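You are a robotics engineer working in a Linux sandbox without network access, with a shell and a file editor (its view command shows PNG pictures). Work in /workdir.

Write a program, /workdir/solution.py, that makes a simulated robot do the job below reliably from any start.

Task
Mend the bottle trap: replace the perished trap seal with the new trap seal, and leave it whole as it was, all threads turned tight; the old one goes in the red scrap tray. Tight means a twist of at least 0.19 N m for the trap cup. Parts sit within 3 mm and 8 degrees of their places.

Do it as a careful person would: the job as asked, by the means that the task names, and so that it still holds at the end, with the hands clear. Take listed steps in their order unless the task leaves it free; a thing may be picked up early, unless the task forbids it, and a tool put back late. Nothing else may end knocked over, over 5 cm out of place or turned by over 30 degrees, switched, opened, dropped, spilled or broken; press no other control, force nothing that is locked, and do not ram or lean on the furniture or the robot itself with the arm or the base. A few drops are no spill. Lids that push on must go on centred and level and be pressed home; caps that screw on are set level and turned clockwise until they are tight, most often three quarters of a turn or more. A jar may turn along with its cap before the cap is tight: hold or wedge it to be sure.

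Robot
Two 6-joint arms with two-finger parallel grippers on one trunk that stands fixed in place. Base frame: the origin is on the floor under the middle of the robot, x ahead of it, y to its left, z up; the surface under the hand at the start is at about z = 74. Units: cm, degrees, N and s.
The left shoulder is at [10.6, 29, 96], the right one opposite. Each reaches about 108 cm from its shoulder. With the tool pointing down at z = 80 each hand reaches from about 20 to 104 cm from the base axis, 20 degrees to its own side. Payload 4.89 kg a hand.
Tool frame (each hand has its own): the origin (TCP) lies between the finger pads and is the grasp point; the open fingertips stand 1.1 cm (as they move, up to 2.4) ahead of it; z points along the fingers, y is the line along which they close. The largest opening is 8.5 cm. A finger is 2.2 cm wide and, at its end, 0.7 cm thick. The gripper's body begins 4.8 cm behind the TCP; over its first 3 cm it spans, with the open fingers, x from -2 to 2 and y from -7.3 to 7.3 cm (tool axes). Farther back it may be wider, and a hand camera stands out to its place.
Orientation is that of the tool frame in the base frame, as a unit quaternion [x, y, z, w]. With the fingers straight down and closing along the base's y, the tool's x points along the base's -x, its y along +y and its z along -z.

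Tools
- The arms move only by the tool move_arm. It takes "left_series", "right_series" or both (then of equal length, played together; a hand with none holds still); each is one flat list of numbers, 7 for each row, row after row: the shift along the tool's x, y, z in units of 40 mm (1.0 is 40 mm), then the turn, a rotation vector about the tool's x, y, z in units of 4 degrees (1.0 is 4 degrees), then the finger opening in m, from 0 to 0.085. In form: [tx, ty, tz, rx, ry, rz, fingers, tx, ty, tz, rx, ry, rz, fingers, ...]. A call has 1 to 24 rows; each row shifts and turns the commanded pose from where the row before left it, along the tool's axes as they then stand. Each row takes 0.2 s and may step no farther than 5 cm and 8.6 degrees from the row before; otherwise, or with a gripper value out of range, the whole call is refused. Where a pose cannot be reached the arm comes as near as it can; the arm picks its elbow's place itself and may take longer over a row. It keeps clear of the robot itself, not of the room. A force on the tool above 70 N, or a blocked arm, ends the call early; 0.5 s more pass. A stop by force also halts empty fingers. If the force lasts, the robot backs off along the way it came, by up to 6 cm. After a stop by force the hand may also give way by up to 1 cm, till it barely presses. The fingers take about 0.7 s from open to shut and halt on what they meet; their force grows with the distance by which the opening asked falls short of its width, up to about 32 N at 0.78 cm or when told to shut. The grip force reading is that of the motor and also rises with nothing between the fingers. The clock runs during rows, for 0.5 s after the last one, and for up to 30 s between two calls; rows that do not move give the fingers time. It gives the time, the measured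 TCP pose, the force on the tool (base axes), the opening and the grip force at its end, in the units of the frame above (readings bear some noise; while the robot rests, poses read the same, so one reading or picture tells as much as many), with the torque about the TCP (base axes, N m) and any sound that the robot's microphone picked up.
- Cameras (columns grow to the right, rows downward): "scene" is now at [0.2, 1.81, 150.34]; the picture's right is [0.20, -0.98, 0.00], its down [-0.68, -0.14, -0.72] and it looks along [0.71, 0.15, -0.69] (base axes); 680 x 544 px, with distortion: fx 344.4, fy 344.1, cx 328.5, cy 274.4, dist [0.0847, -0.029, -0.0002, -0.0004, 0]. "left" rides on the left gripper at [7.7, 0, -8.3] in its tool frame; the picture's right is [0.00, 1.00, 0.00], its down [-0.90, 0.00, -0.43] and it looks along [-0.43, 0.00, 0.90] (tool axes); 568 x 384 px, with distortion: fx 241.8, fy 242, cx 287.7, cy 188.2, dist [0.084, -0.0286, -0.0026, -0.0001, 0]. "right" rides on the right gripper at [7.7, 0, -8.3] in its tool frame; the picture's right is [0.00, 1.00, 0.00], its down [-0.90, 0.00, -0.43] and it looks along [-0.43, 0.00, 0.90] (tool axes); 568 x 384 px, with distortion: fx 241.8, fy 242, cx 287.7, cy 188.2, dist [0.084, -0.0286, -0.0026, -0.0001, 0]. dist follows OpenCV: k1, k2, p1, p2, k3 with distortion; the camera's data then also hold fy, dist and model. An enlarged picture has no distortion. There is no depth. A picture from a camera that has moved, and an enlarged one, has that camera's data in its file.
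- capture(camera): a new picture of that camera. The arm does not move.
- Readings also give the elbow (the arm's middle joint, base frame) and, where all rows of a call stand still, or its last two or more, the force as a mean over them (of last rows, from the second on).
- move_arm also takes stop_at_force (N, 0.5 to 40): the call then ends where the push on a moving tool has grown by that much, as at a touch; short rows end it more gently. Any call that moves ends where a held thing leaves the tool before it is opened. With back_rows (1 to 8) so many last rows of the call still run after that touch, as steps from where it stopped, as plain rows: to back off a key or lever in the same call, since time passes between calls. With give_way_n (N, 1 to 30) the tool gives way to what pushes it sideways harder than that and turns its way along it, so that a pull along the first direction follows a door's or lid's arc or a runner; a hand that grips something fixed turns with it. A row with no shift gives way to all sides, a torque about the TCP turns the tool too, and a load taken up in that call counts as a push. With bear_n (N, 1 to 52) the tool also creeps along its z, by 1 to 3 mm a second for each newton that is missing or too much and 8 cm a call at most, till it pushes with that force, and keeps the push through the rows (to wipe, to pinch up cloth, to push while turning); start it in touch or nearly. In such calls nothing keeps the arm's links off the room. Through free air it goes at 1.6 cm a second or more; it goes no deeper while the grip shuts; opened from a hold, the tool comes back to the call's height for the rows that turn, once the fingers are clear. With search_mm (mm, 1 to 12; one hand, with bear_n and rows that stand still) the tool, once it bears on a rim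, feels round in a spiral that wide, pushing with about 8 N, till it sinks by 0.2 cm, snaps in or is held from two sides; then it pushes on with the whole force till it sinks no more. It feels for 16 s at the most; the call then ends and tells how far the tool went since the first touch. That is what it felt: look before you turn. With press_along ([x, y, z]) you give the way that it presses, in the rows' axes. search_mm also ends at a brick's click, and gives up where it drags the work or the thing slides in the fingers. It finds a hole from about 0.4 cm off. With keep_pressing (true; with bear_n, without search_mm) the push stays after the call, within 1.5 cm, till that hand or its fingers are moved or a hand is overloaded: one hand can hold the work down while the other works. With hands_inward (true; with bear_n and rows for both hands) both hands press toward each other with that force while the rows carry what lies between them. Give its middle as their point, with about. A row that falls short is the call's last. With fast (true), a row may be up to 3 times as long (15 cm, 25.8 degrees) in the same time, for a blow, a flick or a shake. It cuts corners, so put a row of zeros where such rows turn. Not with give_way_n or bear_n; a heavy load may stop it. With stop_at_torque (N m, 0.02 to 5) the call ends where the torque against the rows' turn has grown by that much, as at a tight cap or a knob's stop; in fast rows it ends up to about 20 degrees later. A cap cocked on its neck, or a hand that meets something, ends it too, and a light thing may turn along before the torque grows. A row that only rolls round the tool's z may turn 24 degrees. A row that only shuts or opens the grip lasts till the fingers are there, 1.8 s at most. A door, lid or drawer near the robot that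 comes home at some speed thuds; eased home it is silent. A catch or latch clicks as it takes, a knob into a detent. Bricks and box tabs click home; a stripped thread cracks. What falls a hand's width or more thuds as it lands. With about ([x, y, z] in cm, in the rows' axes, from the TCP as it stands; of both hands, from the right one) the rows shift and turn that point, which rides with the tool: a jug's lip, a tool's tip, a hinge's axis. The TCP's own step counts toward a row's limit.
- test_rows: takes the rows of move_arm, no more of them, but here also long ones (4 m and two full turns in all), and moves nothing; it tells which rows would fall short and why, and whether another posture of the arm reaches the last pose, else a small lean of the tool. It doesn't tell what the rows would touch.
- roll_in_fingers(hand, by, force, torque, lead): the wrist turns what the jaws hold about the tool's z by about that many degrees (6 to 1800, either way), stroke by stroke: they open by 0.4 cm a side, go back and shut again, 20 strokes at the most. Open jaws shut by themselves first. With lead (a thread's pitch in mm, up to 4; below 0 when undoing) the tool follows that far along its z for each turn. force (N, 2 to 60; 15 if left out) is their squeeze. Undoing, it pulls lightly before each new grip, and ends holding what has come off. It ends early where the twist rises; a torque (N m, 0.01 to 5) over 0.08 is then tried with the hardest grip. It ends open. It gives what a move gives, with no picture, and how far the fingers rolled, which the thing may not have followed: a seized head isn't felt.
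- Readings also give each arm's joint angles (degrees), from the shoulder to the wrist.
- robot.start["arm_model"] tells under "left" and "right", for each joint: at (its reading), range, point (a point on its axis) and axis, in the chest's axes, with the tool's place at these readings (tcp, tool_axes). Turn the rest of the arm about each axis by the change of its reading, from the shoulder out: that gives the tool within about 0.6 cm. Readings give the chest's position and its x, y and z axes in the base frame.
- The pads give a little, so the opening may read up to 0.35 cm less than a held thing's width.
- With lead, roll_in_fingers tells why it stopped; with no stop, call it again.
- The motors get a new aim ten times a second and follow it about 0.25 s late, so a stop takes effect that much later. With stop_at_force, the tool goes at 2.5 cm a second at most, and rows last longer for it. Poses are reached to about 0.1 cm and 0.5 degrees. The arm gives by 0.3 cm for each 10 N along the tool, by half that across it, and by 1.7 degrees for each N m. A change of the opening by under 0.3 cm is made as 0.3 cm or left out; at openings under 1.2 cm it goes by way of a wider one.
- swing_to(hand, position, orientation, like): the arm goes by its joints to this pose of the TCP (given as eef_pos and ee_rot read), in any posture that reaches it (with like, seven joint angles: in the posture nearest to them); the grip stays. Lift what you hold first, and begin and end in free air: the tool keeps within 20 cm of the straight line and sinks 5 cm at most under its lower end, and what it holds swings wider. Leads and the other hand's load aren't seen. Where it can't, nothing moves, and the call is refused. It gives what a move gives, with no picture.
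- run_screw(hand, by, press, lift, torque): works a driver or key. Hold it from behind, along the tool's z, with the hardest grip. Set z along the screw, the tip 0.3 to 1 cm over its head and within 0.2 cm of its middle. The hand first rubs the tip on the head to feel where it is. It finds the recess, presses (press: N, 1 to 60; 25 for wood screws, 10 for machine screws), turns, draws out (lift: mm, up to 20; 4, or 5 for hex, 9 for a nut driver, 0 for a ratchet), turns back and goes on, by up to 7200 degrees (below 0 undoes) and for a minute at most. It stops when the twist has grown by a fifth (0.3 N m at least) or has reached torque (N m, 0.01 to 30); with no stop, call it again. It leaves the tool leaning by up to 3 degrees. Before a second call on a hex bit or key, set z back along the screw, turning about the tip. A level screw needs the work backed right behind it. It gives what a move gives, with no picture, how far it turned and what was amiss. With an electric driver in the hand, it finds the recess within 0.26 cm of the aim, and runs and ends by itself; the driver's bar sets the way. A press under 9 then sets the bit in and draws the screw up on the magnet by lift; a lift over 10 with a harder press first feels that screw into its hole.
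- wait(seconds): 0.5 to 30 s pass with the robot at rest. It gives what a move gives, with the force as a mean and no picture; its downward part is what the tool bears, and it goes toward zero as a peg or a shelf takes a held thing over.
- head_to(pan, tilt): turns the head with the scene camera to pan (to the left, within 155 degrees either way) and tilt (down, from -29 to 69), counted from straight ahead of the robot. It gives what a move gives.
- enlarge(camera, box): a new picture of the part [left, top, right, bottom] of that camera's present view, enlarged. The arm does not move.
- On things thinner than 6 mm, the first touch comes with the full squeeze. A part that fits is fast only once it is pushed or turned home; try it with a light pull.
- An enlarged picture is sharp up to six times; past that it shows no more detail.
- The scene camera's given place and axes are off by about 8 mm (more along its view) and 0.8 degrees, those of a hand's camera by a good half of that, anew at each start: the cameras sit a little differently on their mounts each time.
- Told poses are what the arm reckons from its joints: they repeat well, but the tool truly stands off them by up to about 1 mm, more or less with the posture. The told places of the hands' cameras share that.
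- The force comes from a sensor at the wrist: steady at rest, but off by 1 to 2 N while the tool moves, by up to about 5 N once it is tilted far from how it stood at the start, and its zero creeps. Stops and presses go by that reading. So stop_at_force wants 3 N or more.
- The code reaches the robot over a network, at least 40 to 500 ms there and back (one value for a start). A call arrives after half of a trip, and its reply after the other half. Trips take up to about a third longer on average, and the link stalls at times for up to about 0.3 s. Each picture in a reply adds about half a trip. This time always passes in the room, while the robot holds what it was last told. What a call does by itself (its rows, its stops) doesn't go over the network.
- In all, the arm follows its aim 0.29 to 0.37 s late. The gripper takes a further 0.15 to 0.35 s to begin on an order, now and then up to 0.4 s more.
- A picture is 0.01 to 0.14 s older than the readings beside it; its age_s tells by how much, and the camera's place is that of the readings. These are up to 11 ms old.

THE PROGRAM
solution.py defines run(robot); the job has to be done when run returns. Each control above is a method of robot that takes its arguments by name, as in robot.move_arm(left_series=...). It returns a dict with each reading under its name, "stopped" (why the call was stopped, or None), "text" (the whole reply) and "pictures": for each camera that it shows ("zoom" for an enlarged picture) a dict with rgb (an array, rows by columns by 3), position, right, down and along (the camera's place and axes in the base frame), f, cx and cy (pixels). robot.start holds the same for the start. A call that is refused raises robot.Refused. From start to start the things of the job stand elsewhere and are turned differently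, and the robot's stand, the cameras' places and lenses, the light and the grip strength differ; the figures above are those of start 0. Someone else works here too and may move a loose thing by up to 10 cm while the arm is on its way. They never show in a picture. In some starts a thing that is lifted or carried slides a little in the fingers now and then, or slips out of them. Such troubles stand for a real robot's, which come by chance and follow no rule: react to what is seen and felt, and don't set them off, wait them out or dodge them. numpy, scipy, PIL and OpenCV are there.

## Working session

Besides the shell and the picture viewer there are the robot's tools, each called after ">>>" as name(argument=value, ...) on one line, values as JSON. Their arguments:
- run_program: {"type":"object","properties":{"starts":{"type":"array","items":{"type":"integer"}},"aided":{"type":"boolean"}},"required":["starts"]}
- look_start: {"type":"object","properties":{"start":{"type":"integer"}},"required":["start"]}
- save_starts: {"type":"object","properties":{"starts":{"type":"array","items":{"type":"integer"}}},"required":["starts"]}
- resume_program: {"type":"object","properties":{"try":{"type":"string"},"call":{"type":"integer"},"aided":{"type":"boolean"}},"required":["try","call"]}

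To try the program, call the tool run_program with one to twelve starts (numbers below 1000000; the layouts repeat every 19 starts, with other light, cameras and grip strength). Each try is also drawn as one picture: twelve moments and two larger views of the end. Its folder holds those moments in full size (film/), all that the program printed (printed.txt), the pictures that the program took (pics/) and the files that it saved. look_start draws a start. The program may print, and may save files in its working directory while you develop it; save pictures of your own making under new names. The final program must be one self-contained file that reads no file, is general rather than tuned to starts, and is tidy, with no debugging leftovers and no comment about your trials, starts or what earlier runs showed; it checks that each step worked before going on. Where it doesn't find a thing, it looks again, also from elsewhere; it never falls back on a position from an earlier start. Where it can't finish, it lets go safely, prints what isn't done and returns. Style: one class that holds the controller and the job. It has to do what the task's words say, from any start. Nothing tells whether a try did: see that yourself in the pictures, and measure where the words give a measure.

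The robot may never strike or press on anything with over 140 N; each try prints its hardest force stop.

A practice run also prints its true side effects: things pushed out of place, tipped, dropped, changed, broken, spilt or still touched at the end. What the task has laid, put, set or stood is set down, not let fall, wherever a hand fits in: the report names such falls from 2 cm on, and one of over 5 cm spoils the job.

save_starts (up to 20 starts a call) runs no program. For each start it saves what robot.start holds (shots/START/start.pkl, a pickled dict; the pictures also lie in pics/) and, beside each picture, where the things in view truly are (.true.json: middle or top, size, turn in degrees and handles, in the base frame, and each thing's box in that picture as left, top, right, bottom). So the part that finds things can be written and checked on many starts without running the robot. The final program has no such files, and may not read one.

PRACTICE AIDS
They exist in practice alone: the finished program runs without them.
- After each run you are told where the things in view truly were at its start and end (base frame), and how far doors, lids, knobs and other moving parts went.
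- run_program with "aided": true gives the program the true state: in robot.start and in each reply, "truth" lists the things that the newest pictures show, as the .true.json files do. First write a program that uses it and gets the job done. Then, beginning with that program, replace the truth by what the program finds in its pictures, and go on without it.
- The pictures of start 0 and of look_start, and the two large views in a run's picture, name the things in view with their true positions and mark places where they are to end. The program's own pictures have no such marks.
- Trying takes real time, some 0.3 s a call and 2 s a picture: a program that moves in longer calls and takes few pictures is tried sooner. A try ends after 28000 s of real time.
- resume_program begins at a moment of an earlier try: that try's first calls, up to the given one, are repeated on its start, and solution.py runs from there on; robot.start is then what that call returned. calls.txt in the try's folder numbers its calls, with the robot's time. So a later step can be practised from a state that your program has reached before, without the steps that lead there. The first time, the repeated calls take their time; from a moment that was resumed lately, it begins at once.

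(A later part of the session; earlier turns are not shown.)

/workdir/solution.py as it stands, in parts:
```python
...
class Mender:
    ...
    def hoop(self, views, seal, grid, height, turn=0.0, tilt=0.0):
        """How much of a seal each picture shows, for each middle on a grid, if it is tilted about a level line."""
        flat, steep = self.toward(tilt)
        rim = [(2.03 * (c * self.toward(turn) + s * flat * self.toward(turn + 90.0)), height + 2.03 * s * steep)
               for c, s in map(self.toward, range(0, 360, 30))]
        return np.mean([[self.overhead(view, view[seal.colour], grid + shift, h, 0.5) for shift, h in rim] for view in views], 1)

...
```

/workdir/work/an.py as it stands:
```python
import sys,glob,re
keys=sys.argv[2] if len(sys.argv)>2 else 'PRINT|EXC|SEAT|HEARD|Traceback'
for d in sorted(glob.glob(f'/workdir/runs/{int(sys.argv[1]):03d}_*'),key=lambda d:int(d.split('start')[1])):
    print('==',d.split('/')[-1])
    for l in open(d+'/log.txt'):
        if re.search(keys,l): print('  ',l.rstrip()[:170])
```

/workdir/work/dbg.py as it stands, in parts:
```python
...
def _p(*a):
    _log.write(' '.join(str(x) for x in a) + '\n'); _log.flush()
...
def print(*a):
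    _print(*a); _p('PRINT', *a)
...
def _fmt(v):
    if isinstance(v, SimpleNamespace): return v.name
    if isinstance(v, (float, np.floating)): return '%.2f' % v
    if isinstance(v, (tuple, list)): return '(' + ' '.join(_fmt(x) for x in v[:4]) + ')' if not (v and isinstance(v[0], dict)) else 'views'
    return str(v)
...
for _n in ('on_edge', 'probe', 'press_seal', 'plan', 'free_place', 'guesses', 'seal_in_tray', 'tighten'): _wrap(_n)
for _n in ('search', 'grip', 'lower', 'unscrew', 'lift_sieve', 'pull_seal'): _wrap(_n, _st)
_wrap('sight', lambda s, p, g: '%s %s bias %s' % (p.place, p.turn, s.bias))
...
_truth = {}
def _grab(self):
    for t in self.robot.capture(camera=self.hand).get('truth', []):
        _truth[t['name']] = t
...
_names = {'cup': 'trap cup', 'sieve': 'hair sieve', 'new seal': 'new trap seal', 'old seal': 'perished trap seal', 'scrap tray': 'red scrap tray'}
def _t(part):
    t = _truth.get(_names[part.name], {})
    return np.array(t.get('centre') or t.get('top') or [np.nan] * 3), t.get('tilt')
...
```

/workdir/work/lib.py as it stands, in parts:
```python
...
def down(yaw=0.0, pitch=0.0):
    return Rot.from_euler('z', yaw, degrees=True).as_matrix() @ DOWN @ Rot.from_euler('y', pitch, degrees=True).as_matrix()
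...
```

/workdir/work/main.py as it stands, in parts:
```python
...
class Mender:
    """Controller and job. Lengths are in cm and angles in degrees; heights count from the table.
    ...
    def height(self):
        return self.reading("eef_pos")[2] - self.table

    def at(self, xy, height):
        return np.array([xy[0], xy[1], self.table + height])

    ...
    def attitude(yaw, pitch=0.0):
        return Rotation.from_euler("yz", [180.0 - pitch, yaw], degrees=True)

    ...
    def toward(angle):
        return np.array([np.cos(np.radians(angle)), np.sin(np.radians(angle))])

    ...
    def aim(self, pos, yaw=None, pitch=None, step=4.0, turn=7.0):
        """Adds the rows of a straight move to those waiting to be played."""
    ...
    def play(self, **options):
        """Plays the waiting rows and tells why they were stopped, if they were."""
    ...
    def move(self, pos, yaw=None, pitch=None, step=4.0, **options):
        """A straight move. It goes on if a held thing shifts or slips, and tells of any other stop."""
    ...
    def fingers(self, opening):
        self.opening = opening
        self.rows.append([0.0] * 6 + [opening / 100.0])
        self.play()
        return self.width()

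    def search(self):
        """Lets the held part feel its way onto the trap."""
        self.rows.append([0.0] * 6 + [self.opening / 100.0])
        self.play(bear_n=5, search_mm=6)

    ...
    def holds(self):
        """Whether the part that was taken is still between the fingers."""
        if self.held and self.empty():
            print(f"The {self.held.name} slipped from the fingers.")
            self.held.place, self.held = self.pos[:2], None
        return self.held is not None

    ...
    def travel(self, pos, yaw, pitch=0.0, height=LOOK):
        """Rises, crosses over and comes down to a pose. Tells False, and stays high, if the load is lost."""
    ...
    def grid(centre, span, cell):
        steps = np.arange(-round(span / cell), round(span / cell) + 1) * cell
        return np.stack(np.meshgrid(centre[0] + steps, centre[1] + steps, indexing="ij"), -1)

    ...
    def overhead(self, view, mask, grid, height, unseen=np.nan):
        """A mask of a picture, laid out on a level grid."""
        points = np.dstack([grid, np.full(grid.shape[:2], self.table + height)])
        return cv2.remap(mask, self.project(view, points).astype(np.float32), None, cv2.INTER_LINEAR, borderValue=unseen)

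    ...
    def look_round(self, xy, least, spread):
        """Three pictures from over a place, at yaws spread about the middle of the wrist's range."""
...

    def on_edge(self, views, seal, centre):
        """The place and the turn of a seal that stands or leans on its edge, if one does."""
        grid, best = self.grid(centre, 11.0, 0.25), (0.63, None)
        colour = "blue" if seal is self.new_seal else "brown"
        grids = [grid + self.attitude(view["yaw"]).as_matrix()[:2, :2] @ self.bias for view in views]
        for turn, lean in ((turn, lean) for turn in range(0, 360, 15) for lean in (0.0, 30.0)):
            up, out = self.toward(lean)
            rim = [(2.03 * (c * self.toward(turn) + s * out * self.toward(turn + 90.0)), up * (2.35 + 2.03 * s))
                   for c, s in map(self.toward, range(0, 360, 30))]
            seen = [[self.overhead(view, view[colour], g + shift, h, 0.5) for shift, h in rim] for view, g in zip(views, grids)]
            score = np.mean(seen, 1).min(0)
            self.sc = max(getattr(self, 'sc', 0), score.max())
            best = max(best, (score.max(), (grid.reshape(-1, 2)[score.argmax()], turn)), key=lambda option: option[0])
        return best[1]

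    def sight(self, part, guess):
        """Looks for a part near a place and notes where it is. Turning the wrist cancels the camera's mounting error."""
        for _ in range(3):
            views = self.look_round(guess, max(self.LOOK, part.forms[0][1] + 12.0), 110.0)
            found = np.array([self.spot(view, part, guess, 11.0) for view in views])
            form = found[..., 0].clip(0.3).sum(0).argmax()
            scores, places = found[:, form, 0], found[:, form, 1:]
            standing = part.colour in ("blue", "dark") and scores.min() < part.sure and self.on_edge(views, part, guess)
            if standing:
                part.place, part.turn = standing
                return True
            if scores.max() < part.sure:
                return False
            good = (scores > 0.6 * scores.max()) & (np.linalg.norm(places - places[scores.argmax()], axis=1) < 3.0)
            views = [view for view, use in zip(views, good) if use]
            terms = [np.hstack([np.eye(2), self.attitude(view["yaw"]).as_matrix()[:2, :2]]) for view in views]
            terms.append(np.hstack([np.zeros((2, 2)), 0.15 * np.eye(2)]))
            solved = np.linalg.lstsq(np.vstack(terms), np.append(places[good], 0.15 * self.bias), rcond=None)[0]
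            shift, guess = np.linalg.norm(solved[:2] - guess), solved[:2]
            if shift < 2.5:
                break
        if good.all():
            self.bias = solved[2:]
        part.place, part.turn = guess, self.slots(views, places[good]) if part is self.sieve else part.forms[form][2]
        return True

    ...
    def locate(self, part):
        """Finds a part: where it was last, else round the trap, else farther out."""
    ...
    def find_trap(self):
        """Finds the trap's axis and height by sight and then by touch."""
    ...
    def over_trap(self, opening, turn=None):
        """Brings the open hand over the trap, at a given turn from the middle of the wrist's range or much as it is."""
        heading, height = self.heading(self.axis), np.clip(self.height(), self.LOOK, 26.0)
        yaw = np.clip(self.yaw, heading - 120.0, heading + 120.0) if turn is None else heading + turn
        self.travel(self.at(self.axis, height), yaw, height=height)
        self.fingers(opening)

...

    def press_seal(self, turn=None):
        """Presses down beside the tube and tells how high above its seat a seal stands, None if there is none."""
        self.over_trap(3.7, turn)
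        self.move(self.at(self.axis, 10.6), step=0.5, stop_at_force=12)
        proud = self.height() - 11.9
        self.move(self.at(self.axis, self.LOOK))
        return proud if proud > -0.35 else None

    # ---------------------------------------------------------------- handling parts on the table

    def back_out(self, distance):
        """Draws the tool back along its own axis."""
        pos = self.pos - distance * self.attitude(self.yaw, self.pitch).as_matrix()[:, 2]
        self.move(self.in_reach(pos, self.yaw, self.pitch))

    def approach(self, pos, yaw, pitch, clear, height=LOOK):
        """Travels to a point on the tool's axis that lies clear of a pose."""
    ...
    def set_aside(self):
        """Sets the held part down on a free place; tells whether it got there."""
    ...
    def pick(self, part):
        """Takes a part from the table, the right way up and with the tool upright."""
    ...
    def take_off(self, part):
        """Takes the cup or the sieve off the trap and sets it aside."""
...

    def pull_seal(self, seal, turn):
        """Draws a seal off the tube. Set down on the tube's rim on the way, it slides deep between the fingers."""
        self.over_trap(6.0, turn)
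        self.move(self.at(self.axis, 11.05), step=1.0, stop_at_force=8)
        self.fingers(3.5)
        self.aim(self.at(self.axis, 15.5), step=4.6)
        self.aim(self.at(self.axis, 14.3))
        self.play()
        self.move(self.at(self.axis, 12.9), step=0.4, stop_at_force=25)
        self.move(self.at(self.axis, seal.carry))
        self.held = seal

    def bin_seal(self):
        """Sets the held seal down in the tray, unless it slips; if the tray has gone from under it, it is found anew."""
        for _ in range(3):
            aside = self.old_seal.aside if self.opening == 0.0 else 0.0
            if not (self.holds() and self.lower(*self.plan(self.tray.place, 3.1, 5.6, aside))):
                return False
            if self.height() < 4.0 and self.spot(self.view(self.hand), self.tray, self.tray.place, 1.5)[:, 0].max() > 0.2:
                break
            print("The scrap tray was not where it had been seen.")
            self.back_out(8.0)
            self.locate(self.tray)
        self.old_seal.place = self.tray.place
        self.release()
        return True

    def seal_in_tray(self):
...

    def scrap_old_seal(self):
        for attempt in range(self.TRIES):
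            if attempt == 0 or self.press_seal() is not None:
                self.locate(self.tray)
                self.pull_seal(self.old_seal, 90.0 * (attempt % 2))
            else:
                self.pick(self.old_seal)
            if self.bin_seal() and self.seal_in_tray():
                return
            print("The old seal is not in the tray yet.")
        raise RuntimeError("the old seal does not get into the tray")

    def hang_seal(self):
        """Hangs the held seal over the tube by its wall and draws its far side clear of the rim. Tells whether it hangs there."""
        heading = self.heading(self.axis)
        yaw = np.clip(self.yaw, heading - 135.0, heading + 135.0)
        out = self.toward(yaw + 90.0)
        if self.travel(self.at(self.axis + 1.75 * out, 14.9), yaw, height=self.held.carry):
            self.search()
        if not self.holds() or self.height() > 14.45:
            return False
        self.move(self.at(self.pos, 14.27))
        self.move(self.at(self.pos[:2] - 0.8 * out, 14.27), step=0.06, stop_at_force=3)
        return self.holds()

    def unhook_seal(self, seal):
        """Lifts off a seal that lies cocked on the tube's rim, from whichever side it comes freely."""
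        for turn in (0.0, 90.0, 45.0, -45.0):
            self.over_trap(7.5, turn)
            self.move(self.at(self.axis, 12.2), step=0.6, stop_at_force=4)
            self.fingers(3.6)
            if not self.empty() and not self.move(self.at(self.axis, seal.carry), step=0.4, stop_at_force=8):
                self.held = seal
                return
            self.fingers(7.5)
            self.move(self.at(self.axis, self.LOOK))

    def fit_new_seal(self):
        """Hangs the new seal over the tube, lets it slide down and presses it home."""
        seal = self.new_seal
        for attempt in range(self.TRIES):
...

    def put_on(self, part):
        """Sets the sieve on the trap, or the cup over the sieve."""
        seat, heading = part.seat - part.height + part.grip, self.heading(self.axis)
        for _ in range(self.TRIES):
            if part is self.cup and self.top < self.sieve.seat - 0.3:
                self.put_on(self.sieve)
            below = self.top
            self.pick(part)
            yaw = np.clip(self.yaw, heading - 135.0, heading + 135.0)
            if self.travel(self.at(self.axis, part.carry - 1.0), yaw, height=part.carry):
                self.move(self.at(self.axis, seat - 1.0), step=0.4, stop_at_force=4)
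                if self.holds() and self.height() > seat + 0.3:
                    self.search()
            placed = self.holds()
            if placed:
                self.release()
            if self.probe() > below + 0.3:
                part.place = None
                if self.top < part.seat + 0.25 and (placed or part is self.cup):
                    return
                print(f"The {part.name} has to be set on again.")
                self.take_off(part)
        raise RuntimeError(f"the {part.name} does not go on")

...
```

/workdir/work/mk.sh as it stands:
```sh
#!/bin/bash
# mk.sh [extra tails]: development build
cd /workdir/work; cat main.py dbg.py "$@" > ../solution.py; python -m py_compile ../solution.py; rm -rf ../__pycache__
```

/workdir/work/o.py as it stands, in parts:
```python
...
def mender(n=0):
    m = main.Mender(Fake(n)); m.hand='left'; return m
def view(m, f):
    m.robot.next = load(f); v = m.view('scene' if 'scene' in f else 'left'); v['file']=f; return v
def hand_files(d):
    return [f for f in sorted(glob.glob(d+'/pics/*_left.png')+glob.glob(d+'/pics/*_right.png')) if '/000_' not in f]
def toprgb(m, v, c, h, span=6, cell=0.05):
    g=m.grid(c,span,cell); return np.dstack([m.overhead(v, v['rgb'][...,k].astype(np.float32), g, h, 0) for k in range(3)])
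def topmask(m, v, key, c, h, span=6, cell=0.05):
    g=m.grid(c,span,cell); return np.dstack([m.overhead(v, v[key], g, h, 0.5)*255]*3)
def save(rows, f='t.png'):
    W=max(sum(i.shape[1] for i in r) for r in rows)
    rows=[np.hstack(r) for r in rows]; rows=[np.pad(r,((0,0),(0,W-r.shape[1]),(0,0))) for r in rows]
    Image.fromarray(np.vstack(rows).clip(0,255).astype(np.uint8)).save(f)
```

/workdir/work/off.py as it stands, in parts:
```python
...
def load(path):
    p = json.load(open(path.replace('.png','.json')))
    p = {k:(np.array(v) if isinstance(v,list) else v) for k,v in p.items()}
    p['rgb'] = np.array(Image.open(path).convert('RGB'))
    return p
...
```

```bash
cd /workdir/work && python - <<'EOF'
s=open('main.py').read()
def rep(a,b):
    global s
    assert s.count(a)==1,(s.count(a),a)
    s=s.replace(a,b)
rep("            self.sc = max(getattr(self, 'sc', 0), score.max())\n","")
rep("self.grid(centre, 11.0, 0.25), (0.63, None)","self.grid(centre, 11.0, 0.25), (0.66, None)")
old=s[s.index("    def press_seal(self"):s.index("    # ---------------------------------------------------------------- handling parts")]
rep(old,'''    def press_seal(self):
        """Presses down all round the tube and tells how high above its seat a seal stands, None if there is none."""
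        heights, turn = [], np.clip(self.yaw - self.heading(self.axis), -120.0, 120.0)
        for turn in (turn, turn - np.copysign(90.0, turn)):
            self.over_trap(3.7, turn)
            self.move(self.at(self.axis, 10.6), step=0.5, stop_at_force=12)
            heights.append(self.height() - 11.9)
            self.move(self.at(self.axis, self.LOOK))
        return max(heights) if max(heights) > -0.35 else None

''')
old=s[s.index("    def pull_seal(self"):s.index("    def bin_seal(self")]
rep(old,'''    def pull_seal(self, turn):
        """Draws the old seal off its seat. Set down on the tube's rim on the way, it slides deep between the fingers."""
        self.over_trap(6.0, turn)
        self.move(self.at(self.axis, 11.05), step=1.0, stop_at_force=8)
        self.fingers(3.5)
        self.aim(self.at(self.axis, 15.5), step=4.6)
        self.aim(self.at(self.axis, 14.3))
        self.play()
        self.move(self.at(self.axis, 12.9), step=0.4, stop_at_force=25)
        self.move(self.at(self.axis, self.old_seal.carry))
        self.held = self.old_seal

    def unhook_seal(self, seal):
        """Lifts off a seal that hangs askew on the tube. Pinched lightly where it is widest, it does not bind."""
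        for turn in np.arange(-75.0, 76.0, 30.0):
            self.over_trap(7.5, turn)
            self.move(self.at(self.axis, 11.6), step=0.6, stop_at_force=4)
            if self.fingers(4.3) > 4.48:
                self.move(self.at(self.axis, 14.4), step=0.4, stop_at_force=10)
                if self.height() > 14.0:
                    self.fingers(3.6)
                    self.held = seal
                    return
            self.fingers(7.5)

''')
old=s[s.index("    def scrap_old_seal(self"):s.index("    def put_on(self")]
rep(old,'''    def scrap_old_seal(self):
        for attempt in range(self.TRIES):
            proud = self.press_seal() if attempt else 0.0
            if proud is None:
                self.pick(self.old_seal)
            else:
                self.locate(self.tray)
                self.unhook_seal(self.old_seal) if proud > 0.2 else self.pull_seal(90.0 * (attempt % 2))
            if self.bin_seal() and self.seal_in_tray():
                return
            print("The old seal is not in the tray yet.")
        raise RuntimeError("the old seal does not get into the tray")

    def hang_seal(self):
        """Hangs the held seal over the tube by its wall, draws its far side clear of the rim and lets it slide down."""
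        heading = self.heading(self.axis)
        yaw = np.clip(self.yaw, heading - 135.0, heading + 135.0)
        out = self.toward(yaw + 90.0)
        if self.travel(self.at(self.axis + 1.75 * out, 14.9), yaw, height=self.held.carry):
            self.search()
        if self.holds() and self.height() < 14.45:
            self.move(self.at(self.pos, 14.27))
            self.move(self.at(self.pos[:2] - 0.8 * out, 14.27), step=0.06, stop_at_force=3)
            self.held = None
            self.fingers(2.2)

    def fit_new_seal(self):
        seal, proud = self.new_seal, None
        for _ in range(self.TRIES):
            if proud is None:
                self.pick(seal)
                self.hang_seal()
            else:
                self.unhook_seal(seal)
            proud = None if self.holds() and self.set_aside() else self.press_seal()
            if proud is not None:
                seal.place = None
                if proud < 0.2:
                    return
            print("The new seal is not on its seat yet.")
        raise RuntimeError("the new seal does not go on")

''')
open('main.py','w').write(s)
EOF
sed -i "s/'lift_sieve', 'pull_seal')/'lift_sieve', 'pull_seal', 'unhook_seal', 'hang_seal')/" dbg.py
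cat > h5.py <<'EOF'

# ---- cocked seal experiments
_rng = np.random.default_rng()
def _tr(m, seal):
    _truth.pop(_names[seal.name], None); _grab(m); p, t = _t(seal)
    return p - [*m.axis, m.table], t
def run(robot):
    m = Mender(robot)
    try:
        m.find_trap(); m.take_off(m.cup); m.take_off(m.sieve); m.scrap_old_seal()
        heading = m.heading(m.axis)
        for seal in (m.old_seal, m.new_seal, m.old_seal, m.new_seal, m.old_seal, m.new_seal):
            m.pick(seal)
            yaw = np.clip(m.yaw, heading - 135.0, heading + 135.0)
            a, r = _rng.uniform(0, 180), _rng.uniform(0.25, 0.8)
            c = m.axis + 1.75 * m.toward(yaw + 90) + r * m.toward(yaw + a)
            if not m.travel(m.at(c, 14.9), yaw, height=seal.carry): continue
            m.move(m.at(c, 14.3), step=0.2, stop_at_force=3)
            m.held = None; m.fingers(2.2); m.move(m.at(m.pos, 19.0))
            _p('RES', seal.name, 'left', *_tr(m, seal))
            for k in range(6):
                proud = m.press_seal()
                _p('RES    proud', _fmt(proud), *_tr(m, seal))
                if proud is None: break
                seal.place = None
                if proud > 0.2: m.unhook_seal(seal)
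                else: m.pull_seal(90.0 * (k % 2)); m.held = seal
                _p('RES    off', m.holds(), 'yaw %.0f' % (m.yaw - heading), *_tr(m, seal))
                if m.holds() and (m.set_aside() if seal is m.new_seal else m.bin_seal()):
                    _p('RES    aside', *_tr(m, seal)); break
    except Exception:
        _p(_tb.format_exc())
EOF
./mk.sh h5.py
```

```text
(no output)
```

>>> run_program(starts=[102,103,105,106,109,111,114,117], aided=true)

```text
start 102: the program ran to its end; ended at 1071 s after 569 calls; force stops 0; side effects: hk seal old was dropped, not set down; picture: runs/060_start102/film.png
truly, at the start (base frame, cm): new trap seal middle [48.5, -1.4, 74.4], turned 109.0 degrees; trap cup middle [58.5, 0.0, 84.7], turned -90.0 degrees; red scrap tray top [61.5, -27.0, 74.4], turned -90.0 degrees; scrap tray middle [61.5, -27.0, 75.2], turned -90.0 degrees; leaflet middle [81.4, -13.5, 87.3], turned -96.0 degrees
truly, at the end (base frame, cm): new trap seal middle [105.4, 35.6, 76.4], turned 22.0 degrees; hair sieve middle [43.2, 12.9, 75.9], turned -94.0 degrees; trap cup middle [50.6, -13.8, 77.3], turned -72.0 degrees; perished trap seal middle [49.2, 4.6, 74.4], turned -101.0 degrees; red scrap tray top [61.6, -27.0, 74.4], turned -90.0 degrees
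The old seal slipped from the fingers.
The old seal stands on its edge.
The old seal slipped from the fingers.
The new seal stands on its edge.
The old seal slipped from the fingers.
The old seal slipped from the fingers.

start 103: the program ran to its end; ended at 973 s after 528 calls; force stops 0; side effects: none; picture: runs/060_start103/film.png
truly, at the start (base frame, cm): new trap seal middle [59.8, 27.0, 74.4], turned -28.0 degrees; trap cup middle [63.5, 15.0, 84.7], turned -90.0 degrees; red scrap tray top [66.5, -12.0, 74.4], turned -90.0 degrees; scrap tray middle [66.5, -12.0, 75.2], turned -90.0 degrees
truly, at the end (base frame, cm): new trap seal middle [55.6, 28.8, 74.4], turned -16.0 degrees; hair sieve middle [71.6, 29.0, 75.9], turned -97.0 degrees; trap cup middle [48.4, 9.7, 77.3], turned -71.0 degrees; perished trap seal middle [66.8, -12.2, 74.8], turned -48.0 degrees; red scrap tray top [65.7, -12.6, 74.4], turned -92.0 degrees; leaflet middle [96.9, 27.1, 87.3], turned -92.0 degrees; scrap tray middle [65.7, -12.6, 75.2], turned -92.0 degrees
The old seal slipped from the fingers.
The scrap tray was not where it had been seen.
The new seal stands on its edge.
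The new seal was not where it had been seen.

start 105: the program ran to its end; ended at 1023 s after 527 calls; force stops 0; side effects: hk seal old was dropped, not set down; picture: runs/060_start105/film.png
truly, at the start (base frame, cm): new trap seal middle [52.9, -8.2, 74.4], turned -108.0 degrees; trap cup middle [58.5, 5.0, 84.7], turned -90.0 degrees; red scrap tray top [61.5, -22.0, 74.4], turned -90.0 degrees; leaflet middle [78.9, 13.1, 87.3], turned -99.0 degrees; scrap tray middle [61.5, -22.0, 75.2], turned -90.0 degrees
truly, at the end (base frame, cm): new trap seal middle [50.2, -9.0, 74.4], turned -82.0 degrees; hair sieve middle [39.6, -1.8, 75.9], turned -97.0 degrees; trap cup middle [43.5, 10.5, 77.3], turned -79.0 degrees; perished trap seal middle [53.1, 20.2, 76.3], turned -59.0 degrees; red scrap tray top [60.5, -23.0, 74.4], turned -90.0 degrees; scrap tray middle [60.5, -23.0, 75.2], turned -90.0 degrees; leaflet middle [78.9, 13.1, 87.3], turned -99.0 degrees
The old seal slipped from the fingers.
The old seal was not where it had been seen.
The old seal slipped from the fingers.
The old seal slipped from the fingers.
The old seal slipped from the fingers.

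start 106: the program ran to its end; ended at 477 s after 267 calls; force stops 0; side effects: hk seal old was dropped, not set down; picture: runs/060_start106/film.png
truly, at the start (base frame, cm): new trap seal middle [55.6, -12.9, 74.4], turned 86.0 degrees; trap cup middle [63.5, 0.0, 84.7], turned -90.0 degrees; red scrap tray top [66.5, -27.0, 74.4], turned -90.0 degrees; scrap tray middle [66.5, -27.0, 75.2], turned -90.0 degrees
truly, at the end (base frame, cm): new trap seal middle [55.6, -12.9, 74.4], turned 86.0 degrees; hair sieve middle [44.6, -6.8, 75.9], turned -99.0 degrees; trap cup middle [48.4, 5.5, 77.3], turned -80.0 degrees; perished trap seal middle [52.7, 6.0, 76.2], turned -25.0 degrees; red scrap tray top [66.5, -27.0, 74.4], turned -90.0 degrees; leaflet middle [84.4, -2.9, 87.3], turned -90.0 degrees; scrap tray middle [66.5, -27.0, 75.2], turned -90.0 degrees
The old seal slipped from the fingers.
The old seal is not in the tray yet.
The old seal stands on its edge.
The old seal stands on its edge.
The old seal stands on its edge.
The old seal stands on its edge.
The old seal stands on its edge.
The old seal stands on its edge.
The old seal stands on its edge.
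The old seal stands on its edge.
The old seal stands on its edge.
The old seal stands on its edge.
The old seal stands on its edge.
The old seal stands on its edge.

start 109: the program ran to its end; ended at 818 s after 427 calls; force stops 0; side effects: none; picture: runs/060_start109/film.png
truly, at the start (base frame, cm): new trap seal middle [82.8, 14.3, 74.4], turned 136.0 degrees; trap cup middle [68.5, 20.0, 84.7], turned -90.0 degrees; red scrap tray top [71.5, -7.0, 74.4], turned -90.0 degrees; scrap tray middle [71.5, -7.0, 75.2], turned -90.0 degrees
truly, at the end (base frame, cm): new trap seal middle [58.8, 21.1, 74.4], turned 163.0 degrees; hair sieve middle [71.6, 35.0, 75.9], turned -62.0 degrees; trap cup middle [53.4, 14.9, 77.3], turned -65.0 degrees; perished trap seal middle [78.9, 13.5, 74.4], turned 113.0 degrees; red scrap tray top [71.5, -7.0, 74.4], turned -90.0 degrees; scrap tray middle [71.5, -7.0, 75.2], turned -90.0 degrees; leaflet middle [100.7, 17.6, 87.3], turned -94.0 degrees
The sieve slipped from the fingers.
The old seal slipped from the fingers.
The old seal slipped from the fingers.

start 111: the program ran to its end; ended at 830 s after 380 calls; force stops 0; side effects: hk seal new is still touched; hk seal old was dropped, not set down; picture: runs/060_start111/film.png
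truly, at the start (base frame, cm): new trap seal middle [52.5, 6.8, 74.4], turned -164.0 degrees; trap cup middle [63.5, 5.0, 84.7], turned -90.0 degrees; red scrap tray top [66.5, -22.0, 74.4], turned -90.0 degrees; scrap tray middle [66.5, -22.0, 75.2], turned -90.0 degrees
truly, at the end (base frame, cm): new trap seal middle [16.3, -5.4, 5.9], turned -19.0 degrees; hair sieve middle [48.2, 17.8, 75.9], turned -102.0 degrees; trap cup middle [51.4, -5.4, 77.3], turned -67.0 degrees; perished trap seal middle [89.7, 60.0, 76.3], turned -114.0 degrees; red scrap tray top [66.5, -22.0, 74.4], turned -90.0 degrees

start 114: the program ran to its end; ended at 1028 s after 494 calls; force stops 0; side effects: hk seal old was dropped, not set down; picture: runs/060_start114/film.png
truly, at the start (base frame, cm): new trap seal middle [79.0, 31.2, 74.4], turned 6.0 degrees; trap cup middle [78.5, 20.0, 84.7], turned -90.0 degrees; red scrap tray top [81.5, -7.0, 74.4], turned -90.0 degrees
truly, at the end (base frame, cm): new trap seal middle [98.1, -12.9, 74.4], turned 82.0 degrees; hair sieve middle [66.3, 30.3, 75.9], turned -105.0 degrees; trap cup middle [63.4, 14.5, 77.3], turned -67.0 degrees; perished trap seal middle [89.0, 31.7, 74.4], turned 37.0 degrees; red scrap tray top [81.2, -7.0, 74.4], turned -90.0 degrees; scrap tray middle [81.2, -7.0, 75.2], turned -90.0 degrees; leaflet middle [105.2, 11.5, 87.3], turned -76.0 degrees
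The new seal slipped from the fingers.
The old seal stands on its edge.
The old seal slipped from the fingers.
The new seal slipped from the fingers.

start 117: the program ran to its end; ended at 923 s after 472 calls; force stops 0; side effects: none; picture: runs/060_start117/film.png
truly, at the start (base frame, cm): new trap seal middle [78.6, -13.8, 74.4], turned 85.0 degrees; trap cup middle [78.5, 0.0, 84.7], turned -90.0 degrees; red scrap tray top [81.5, -27.0, 74.4], turned -90.0 degrees
truly, at the end (base frame, cm): new trap seal middle [75.4, -26.7, 75.9], turned 149.0 degrees; hair sieve middle [59.6, 6.8, 75.9], turned -79.0 degrees; trap cup middle [63.5, -5.4, 77.3], turned -72.0 degrees; perished trap seal middle [85.0, 33.6, 76.3], turned 75.0 degrees; red scrap tray top [81.7, -26.8, 74.4], turned -90.0 degrees; scrap tray middle [81.7, -26.8, 75.2], turned -90.0 degrees; leaflet middle [113.6, 1.1, 87.3], turned -79.0 degrees
```

```bash
cd /workdir && python work/an.py 60 "^RES|Error:" | cut -c4-110
```

```text
060_start102
RES old seal left [ 0.52  0.44 11.35] 45
RES    proud 2.41 [ 1.22  0.94 11.05] 73
RES    off False yaw -45 [ 1.12  0.94 11.05] 71
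RES    proud 2.62 [ 0.42  1.04 10.95] 63
RES    off False yaw 75 [ 5.22 15.44  2.25] 90
RES    proud None [ 5.22 15.44  2.25] 90
RES new seal left [ 0.02 -0.56 11.45] 38
RES    proud 2.27 [ 0.32 -1.56 10.85] 61
RES    off False yaw 75 [-12.68 -11.56   2.35] 90
RES    proud None [-12.68 -11.56   2.35] 90
RES new seal left [ 0.12  0.54 11.35] 134
RES    proud 2.38 [ 1.22  0.34 10.95] 116
RES    off False yaw 75 [46.92 35.54  2.35] 90
RES    proud None [46.92 35.54  2.35] 90
RES old seal left [ 0.72  0.14 11.35] 138
RES    proud 2.78 [ 0.92  0.24 11.25] 127
RES    off True yaw -75 [ 0.32 -0.06 11.45] 149
RES    proud 2.72 [ 0.42 -0.06 11.35] 144
RES    off True yaw -75 [ 0.22 -0.26 12.05] 162
RES    proud 2.47 [-7.08  4.04  2.45] 65
RES    off False yaw 75 [-9.28  4.54  0.35] 0
RES    proud None [-9.28  4.54  0.35] 0
RuntimeError: the new seal is not to be seen
060_start103
RES old seal left [ 0.54  0.06 11.56] 41
RES    proud 2.34 [ 1.04 -0.84 11.06] 65
RES    off False yaw -75 [ 0.84 -0.04 11.36] 51
RES    proud 2.47 [ 1.24  0.06 11.16] 64
RES    off False yaw 75 [6.24 9.26 0.46] 0
RES    proud None [6.24 9.26 0.46] 0
RES new seal left [-0.36  0.46 11.46] 47
RES    proud 2.37 [-1.16 -0.04 11.06] 64
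RES    off False yaw 75 [-10.56  -2.84   2.46] 90
RES    proud None [-10.56  -2.84   2.46] 90
RES old seal left [-0.06 -0.54 11.56] 41
RES    proud 2.32 [ 0.24 -1.24 11.06] 66
RES    off True yaw -75 [ 0.04 -1.24 12.46] 64
RES    aside [  2.44 -27.74   0.86] 0
RES new seal left [ 0.14  0.16 11.56] 28
RES    proud 2.57 [ 0.14  0.26 11.46] 28
RES    off True yaw -75 [ 0.04 -0.04 12.76] 7
RES    aside [-7.96 13.86  0.46] 0
RES old seal left [ 0.04  0.06 11.46] 21
RES    proud 2.04 [ 0.14 -0.14  9.26] 0
RES    off False yaw 75 [0.04 0.06 9.26] 0
RES    proud -0.05 [0.04 0.06 9.26] 0
RES    off True yaw 90 [ 0.04  0.06 15.66] 2
RES    aside [  3.34 -27.24   0.86] 0
RES new seal left [ 0.04 -0.44 11.56] 37
RES    proud 2.55 [-0.16 -0.74 11.36] 52
RES    off True yaw -75 [ 0.04 -0.74 13.06] 40
RES    aside [-7.86 13.76  0.46] 0
060_start105
RES old seal left [ 0.26  0.89 11.29] 54
RES    proud 2.55 [ 0.26  0.89 11.29] 57
RES    off True yaw -75 [-0.14  0.19 11.49] 29
RES    proud 2.09 [-0.14  0.29 11.49] 32
RES    off True yaw -75 [-0.24  0.19 12.99] 26
RES    aside [  2.86 -27.31   0.79] 0
RES new seal left [-0.24  0.19 11.49] 29
RES    proud 2.61 [-0.24  0.19 11.49] 32
RES    off True yaw -75 [-0.14  0.19 13.19] 31
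RES    aside [ -8.04 -13.91   0.39] 0
RES old seal left [-0.04 -0.51 11.39] 42
RES    proud 2.29 [-0.64 -1.01 10.99] 64
RES    off False yaw -15 [-0.24 -0.31 11.39] 37
RES    proud 2.15 [-0.24 -0.41 11.39] 39
RES    off True yaw -15 [-0.44  0.29 12.09] 10
RES    proud 2.60 [-0.44 -1.31 10.99] 63
RES    off True yaw 15 [-0.84 -0.81 12.29] 48
RES    aside [  2.06 -27.81   0.79] 0
RES new seal left [-0.44  0.29 11.49] 36
RES    proud 2.45 [-0.44  0.29 11.39] 39
RES    off True yaw -75 [-0.34  0.29 12.99] 30
RES    aside [ -8.14 -13.61   0.39] 0
RES old seal left [-0.24  0.59 11.49] 40
RES    proud 2.34 [-0.04  1.19 10.99] 65
RES    off True yaw -75 [-0.24  0.59 11.39] 45
RES    proud 2.40 [ 0.36  1.19 10.99] 66
RES    off False yaw 75 [-5.44 15.19  2.29] 90
RES    proud None [-5.44 15.19  2.29] 90
RES new seal left [-0.24 -0.31 11.39] 37
RES    proud 2.64 [-0.24 -0.41 11.39] 38
RES    off True yaw -15 [-0.34 -0.01 12.19] 12
RES    aside [ -8.34 -14.01   0.39] 0
060_start106
RuntimeError: the old seal could not be picked up
060_start109
RES old seal left [ 0.67 -0.21 11.35] 46
RES    proud 2.46 [ 1.07 -0.11 11.05] 62
RES    off False yaw 75 [19.77 -5.81  0.35] 0
RES    proud None [19.77 -5.81  0.35] 0
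RES new seal left [-0.63 -0.21 11.35] 46
RES    proud 1.88 [-1.33  0.89 11.05] 76
RES    off True yaw 15 [-0.63 -0.11 12.45] 19
RES    aside [-12.73  10.29   0.35] 0
RES new seal left [ 0.77 -0.31 11.35] 46
RES    proud 2.33 [ 1.17 -0.31 10.95] 65
RES    off False yaw 75 [ 8.37 12.29  0.35] 0
RES    proud None [ 8.37 12.29  0.35] 0
RES new seal left [-0.43  0.39 11.35] 43
RES    proud 2.07 [-9.73  1.09  0.35] 180
RES    off False yaw 75 [-9.73  1.09  0.35] 180
RES    proud None [-9.73  1.09  0.35] 180
060_start111
RES old seal left [-0.34  0.69 11.42] 48
RES    proud 2.28 [ 0.26  1.29 11.02] 65
RES    off False yaw 75 [23.76 17.09  0.42] 180
RES    proud None [nan nan nan] None
RES new seal left [-0.24 -0.61 11.42] 42
RES    proud 2.31 [-0.84 -0.81 11.02] 66
RES    off False yaw 75 [-47.24 -10.31 -68.08] 24
RES    proud None [-47.24 -10.31 -68.08] 24
RES old seal left [ 0.46  0.59 11.42] 139
RES    proud 2.37 [ 1.16  0.59 11.02] 115
RES    off False yaw 75 [nan nan nan] None
RES    proud None [26.16 55.09  2.32] 90
RuntimeError: the new seal is not to be seen
060_start114
RES old seal left [ 0.11  0.2  11.41] 26
RES    proud 2.74 [ 0.01  0.4  11.41] 34
RES    off True yaw -75 [ 0.01  0.3  12.31] 22
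RES    aside [  3.31 -27.3    0.71] 0
RES new seal left [-0.89  0.5  11.11] 60
RES    proud 2.37 [-1.09  0.6  10.91] 65
RES    off True yaw -75 [-0.19  0.2  11.41] 32
RES    proud 2.32 [-1.19 -0.2  10.91] 66
RES    off False yaw 75 [-12.79 -10.5    0.31] 0
RES    proud None [-12.79 -10.5    0.31] 0
RES old seal left [-0.29  0.2  11.41] 32
RES    proud 2.14 [-1.19 -0.   10.91] 64
RES    off False yaw 75 [-9.59 -5.5   2.21] 90
RES    proud None [-9.59 -5.5   2.21] 90
RES new seal left [-0.19 -0.2  11.31] 27
RES    proud 2.67 [-0.89 -0.3  11.21] 57
RES    off False yaw 75 [ -4.09 -18.6    0.31] 0
RES    proud None [ -4.09 -18.6    0.31] 0
RES old seal left [ 0.21  0.6  11.31] 134
RES    proud 2.58 [-0.39  1.1  10.91] 117
RES    off False yaw -75 [10.51 11.7   0.31] 180
RES    proud None [10.51 11.7   0.31] 180
060_start117
RES old seal left [ 0.49 -0.12 11.49] 40
RES    proud 2.63 [ 0.69 -0.32 11.29] 52
RES    off True yaw -75 [-0.11 -0.52 12.19] 13
RES    aside [  3.39 -27.52   0.79] 0
RES new seal left [ 0.19 -0.52 11.49] 38
RES    proud 2.80 [ 0.19 -0.62 11.39] 44
RES    off True yaw -75 [ 0.29 -0.42 12.59] 34
RES    aside [ -7.81 -14.12   0.39] 0
RES old seal left [ 0.19  0.28 11.39] 36
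RES    proud 2.34 [ 0.19  0.38 11.39] 38
RES    off True yaw 15 [ 0.49 -0.12 12.39] 17
RES    aside [  3.39 -27.22   0.79] 0
RES new seal left [ 0.49 -0.42 11.39] 46
RES    proud 2.34 [ 1.19 -0.02 10.99] 65
RES    off False yaw 75 [23.39 -5.42  0.39] 0
RES    proud None [23.39 -5.42  0.39] 0
RES old seal left [ 0.49  0.58 11.29] 52
RES    proud 2.59 [ 0.29  1.08 10.99] 63
RES    off False yaw 75 [nan nan nan] None
RES    proud None [ 6.49 33.58  2.29] 90
RES new seal left [ 0.09 -0.62 11.49] 35
RES    proud 2.68 [-0.11 -1.22 10.99] 66
RES    off False yaw 75 [ -3.11 -26.72   1.89] 44
RES    proud None [ -3.11 -26.72   1.89] 44
```

```bash
cd /workdir/work; cat > t1.py <<'EOF'
from o import *
import re,sys
def yaw(v):
    r=np.array(v['right']); return np.degrees(np.arctan2(-r[0],r[1]))
rows=[]
for d in sorted(glob.glob('../runs/059_*')):
    n=int(d.split('start')[1]); m=mender(n)
    t=open(d+'/log.txt').read(); m.bias=np.array(re.findall(r'bias \[ *(\S+) +(\S+?) *\]',t)[0],float)
    ax=np.array(re.findall(r'axis \[ *(\S+) +(\S+?) *\] table (\S+)',t)[0],float); m.axis=ax[:2]; m.table=ax[2]
    looks=re.findall(r'RES look (\[.*?\]) (\S+)',t)
    fs=hand_files(d); view(m,fs[0]); k=0; q=0
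    while k+2<len(fs) and q<len(looks):
        J=[json.load(open(f[:-4]+'.json')) for f in fs[k:k+3]]
        if not all(abs(j['position'][2]-m.table-30.3)<0.3 and abs(np.linalg.norm(np.array(j['position'][:2])-m.axis)-7.7)<0.4 for j in J): k+=1; continue
        vs=[view(m,f) for f in fs[k:k+3]]; k+=4
        vs=[dict(v,yaw=yaw(v)) for v in vs]
        p=np.array(looks[q][0].strip('[]').split(),float); tilt=looks[q][1]; q+=1
        if np.linalg.norm(p[:2])>3 or not np.isfinite(p[0]): continue
        pickle.dump((m.axis,m.table,m.bias,p,tilt,[{k:v[k] for k in v if k not in('grey','slate','table','light','red')} for v in vs]),open(f'/tmp/ck_{n}_{q:02d}.pkl','wb'))
        if p[2]<10 or int(tilt) in (16,20,22,158): rows.append([toprgb(m,v,m.axis,11.8,4,0.04) for v in vs]+[topmask(m,v,'blue',m.axis,11.8,4,0.04) for v in vs])
print(len(rows)); save(rows[:9])
EOF
python t1.py; ls /tmp/ck_* | wc -l
```

```text
12
69
```

View /workdir/work/t.png

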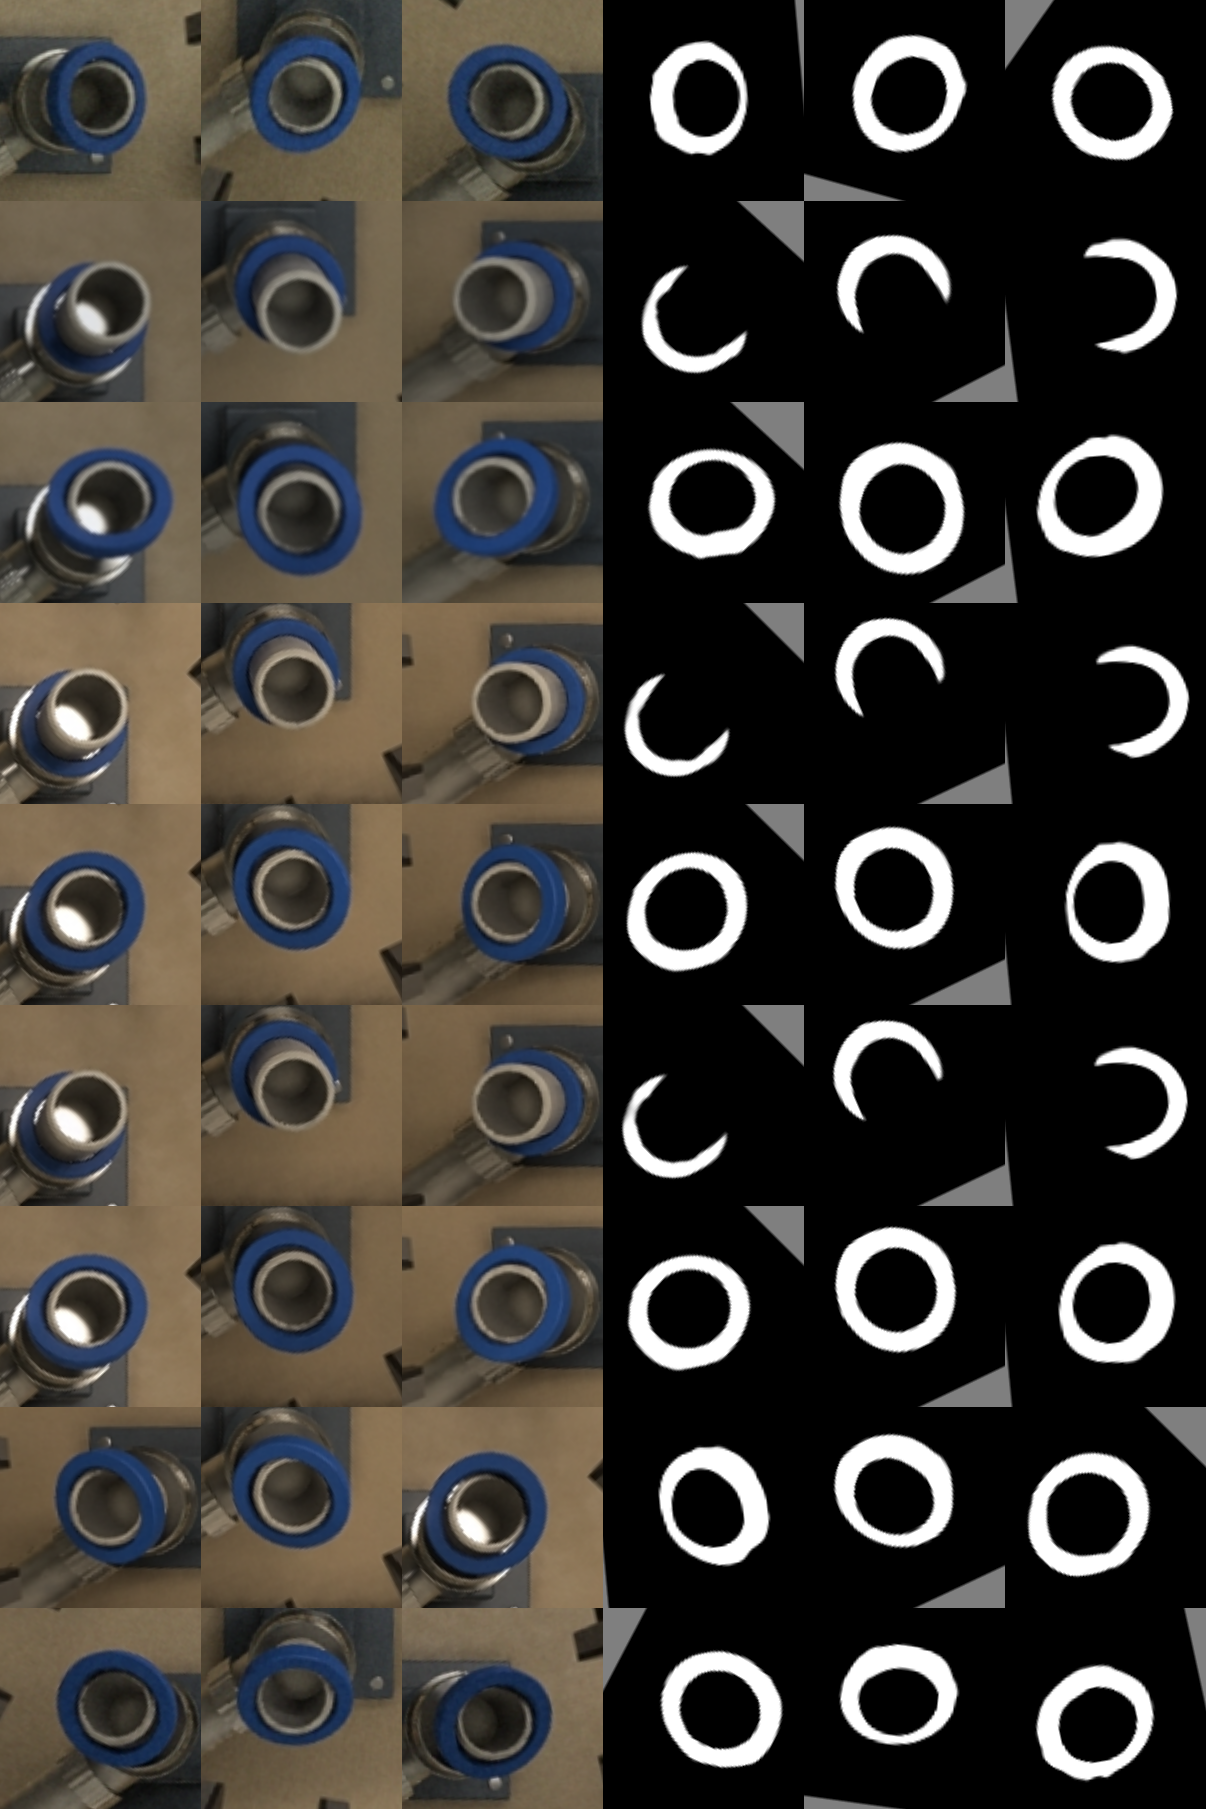

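```bash
cd /workdir/work && python - <<'EOF'
s=open('main.py').read()
def rep(a,b):
    global s
    assert s.count(a)==1,(s.count(a),a)
    s=s.replace(a,b)
old=s[s.index("    def on_edge(self, views"):s.index("    def sight(self, part, guess):")]
new='''    def hoop(self, views, seal, grid, height, turn, tilt):
        """How much of a seal each picture shows, for each middle on a grid, if it is tilted about a level line."""
        colour, (flat, steep) = "blue" if seal is self.new_seal else "brown", self.toward(tilt)
        rim = [(2.03 * (c * self.toward(turn) + s * flat * self.toward(turn + 90.0)), height + 2.03 * s * steep)
               for c, s in map(self.toward, range(0, 360, 30))]
        grids = [grid + self.attitude(view["yaw"]).as_matrix()[:2, :2] @ self.bias for view in views]
        return np.mean([[self.overhead(view, view[colour], g + shift, h, 0.5) for shift, h in rim] for view, g in zip(views, grids)], 1)

    def on_edge(self, views, seal, centre):
        """The place and the turn of a seal that stands or leans on its edge, if one does."""
        grid, best = self.grid(centre, 11.0, 0.25), (0.66, None)
        for turn in range(0, 360, 15):
            for height, tilt in ((2.35, 90.0), (2.04, 60.0)):
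                score = self.hoop(views, seal, grid, height, turn, tilt).min(0)
                best = max(best, (score.max(), (grid.reshape(-1, 2)[score.argmax()], turn)), key=lambda option: option[0])
        return best[1]

    def askew(self, seal):
        """The level line about which a seal hangs askew on the tube, if one does. A seated one is half hidden by the tube."""
        views, grid = self.look_round(self.axis, 22.0, 110.0), self.grid(self.axis, 1.6, 0.1)
        score, turn = max((self.hoop(views, seal, grid, 11.3, turn, tilt).mean(0).max(), turn)
                          for turn in range(0, 360, 10) for tilt in (25.0, 40.0, 55.0, 70.0))
        self.score = score
        return turn if score > 0.68 else None

'''
rep(old,new)
open('main.py','w').write(s)
EOF
cat > t1.py <<'EOF'
from o import *
for f in sorted(glob.glob('/tmp/ck_*')):
    axis,table,bias,p,tilt,vs=pickle.load(open(f,'rb'))
    m=mender(0); m.axis,m.table,m.bias=axis,table,bias
    m.look_round=lambda *a: vs
    line=m.askew(m.new_seal)
    err=None if line is None else round((np.degrees(np.arctan2(p[1],p[0]))-(line-90)+180)%360-180)
    print(f[8:-4],'z%.1f r%.1f'%(p[2],np.hypot(*p[:2])),tilt,'%.2f'%m.score,err,end=' | ')
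EOF
python t1.py
```

```text
101_03 z11.4 r0.0 20 0.98 74 | 101_04 z11.4 r0.5 42 0.95 7 | 101_06 z11.5 r0.5 38 0.94 -5 | 101_08 z11.5 r0.3 23 0.99 -24 | 101_10 z11.5 r0.6 33 1.00 1 | 101_12 z11.4 r0.6 41 0.95 -1 | 101_14 z11.6 r0.5 31 1.00 -15 | 101_16 z11.4 r0.7 47 0.95 -2 | 101_18 z11.5 r0.2 21 0.99 -37 | 101_21 z11.4 r0.7 46 0.94 -2 | 101_22 z11.3 r0.7 51 0.92 -12 | 101_24 z11.4 r0.5 44 0.95 3 | 102_02 z11.4 r0.4 37 1.00 -14 | 102_04 z9.1 r0.1 0 0.47 None | 102_06 z11.2 r0.7 50 0.94 -8 | 102_08 z11.3 r0.6 45 0.98 -12 | 102_10 z11.4 r0.4 30 1.00 -11 | 102_12 z11.3 r0.2 28 1.00 8 | 102_13 z11.4 r0.2 30 1.00 8 | 102_15 z11.3 r0.2 27 1.00 -35 | 102_17 z11.3 r0.1 19 0.96 39 | 102_18 z11.3 r0.1 22 0.99 19 | 102_20 z11.2 r0.7 51 0.99 13 | 102_22 z11.3 r0.5 42 0.97 -2 | 105_02 z11.4 r0.9 46 0.98 -1 | 105_04 z11.5 r0.3 32 0.97 5 | 105_06 z11.3 r0.7 48 0.99 -4 | 105_08 z11.4 r0.6 45 0.95 0 | 105_10 z11.3 r0.8 50 0.99 3 | 105_12 z11.5 r0.7 43 0.98 -5 | 105_14 z11.4 r0.6 43 0.95 1 | 105_16 z11.4 r0.5 38 0.98 -8 | 105_18 z11.5 r0.3 32 0.98 -25 | 105_21 z11.5 r0.3 33 0.99 12 | 105_23 z11.4 r0.6 45 0.94 0 | 106_02 z9.2 r0.1 0 0.49 None | 106_04 z11.5 r0.3 29 0.99 -47 | 106_06 z11.3 r0.0 20 0.98 -15 | 106_07 z9.2 r0.0 0 0.48 None | 106_09 z11.4 r0.5 37 1.00 -1 | 106_11 z11.4 r0.1 16 0.98 -64 | 106_13 z11.5 r0.1 23 0.99 36 | 106_15 z11.4 r0.1 22 1.00 36 | 106_17 z11.5 r0.4 39 0.99 11 | 106_19 z11.4 r0.2 25 1.00 -40 | 106_21 z11.4 r0.5 37 1.00 2 | 106_23 z11.4 r0.6 45 1.00 -7 | 109_03 z11.5 r0.2 26 0.94 -21 | 109_06 z11.5 r0.1 158 0.95 -27 | 109_08 z11.5 r0.5 146 1.00 4 | 111_02 z11.5 r0.4 37 0.97 28 | 111_04 z11.5 r0.4 41 0.94 -12 | 111_06 z11.4 r0.6 44 0.97 5 | 111_08 z11.4 r0.2 33 0.98 -14 | 111_10 z11.5 r0.2 22 0.94 39 | 111_11 z11.5 r0.4 37 0.98 8 | 113_02 z11.5 r0.5 39 0.94 -4 |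 113_04 z11.4 r0.6 45 0.95 -4 | 113_06 z11.3 r0.7 130 0.94 3 | 113_08 z11.5 r0.1 158 0.95 -43 | 113_09 z11.5 r0.3 146 0.99 -14 | 113_11 z11.4 r0.2 152 0.98 19 | 113_12 z11.2 r0.9 124 0.93 1 | 113_14 z11.4 r0.1 157 0.96 17 | 113_16 z11.5 r0.5 139 0.96 9 | 113_18 z11.3 r1.0 134 0.99 1 | 113_20 z11.3 r0.9 126 0.95 -1 | 113_21 z11.0 r1.4 117 1.00 0 | 113_23 z9.2 r0.1 180 0.46 None | 
```

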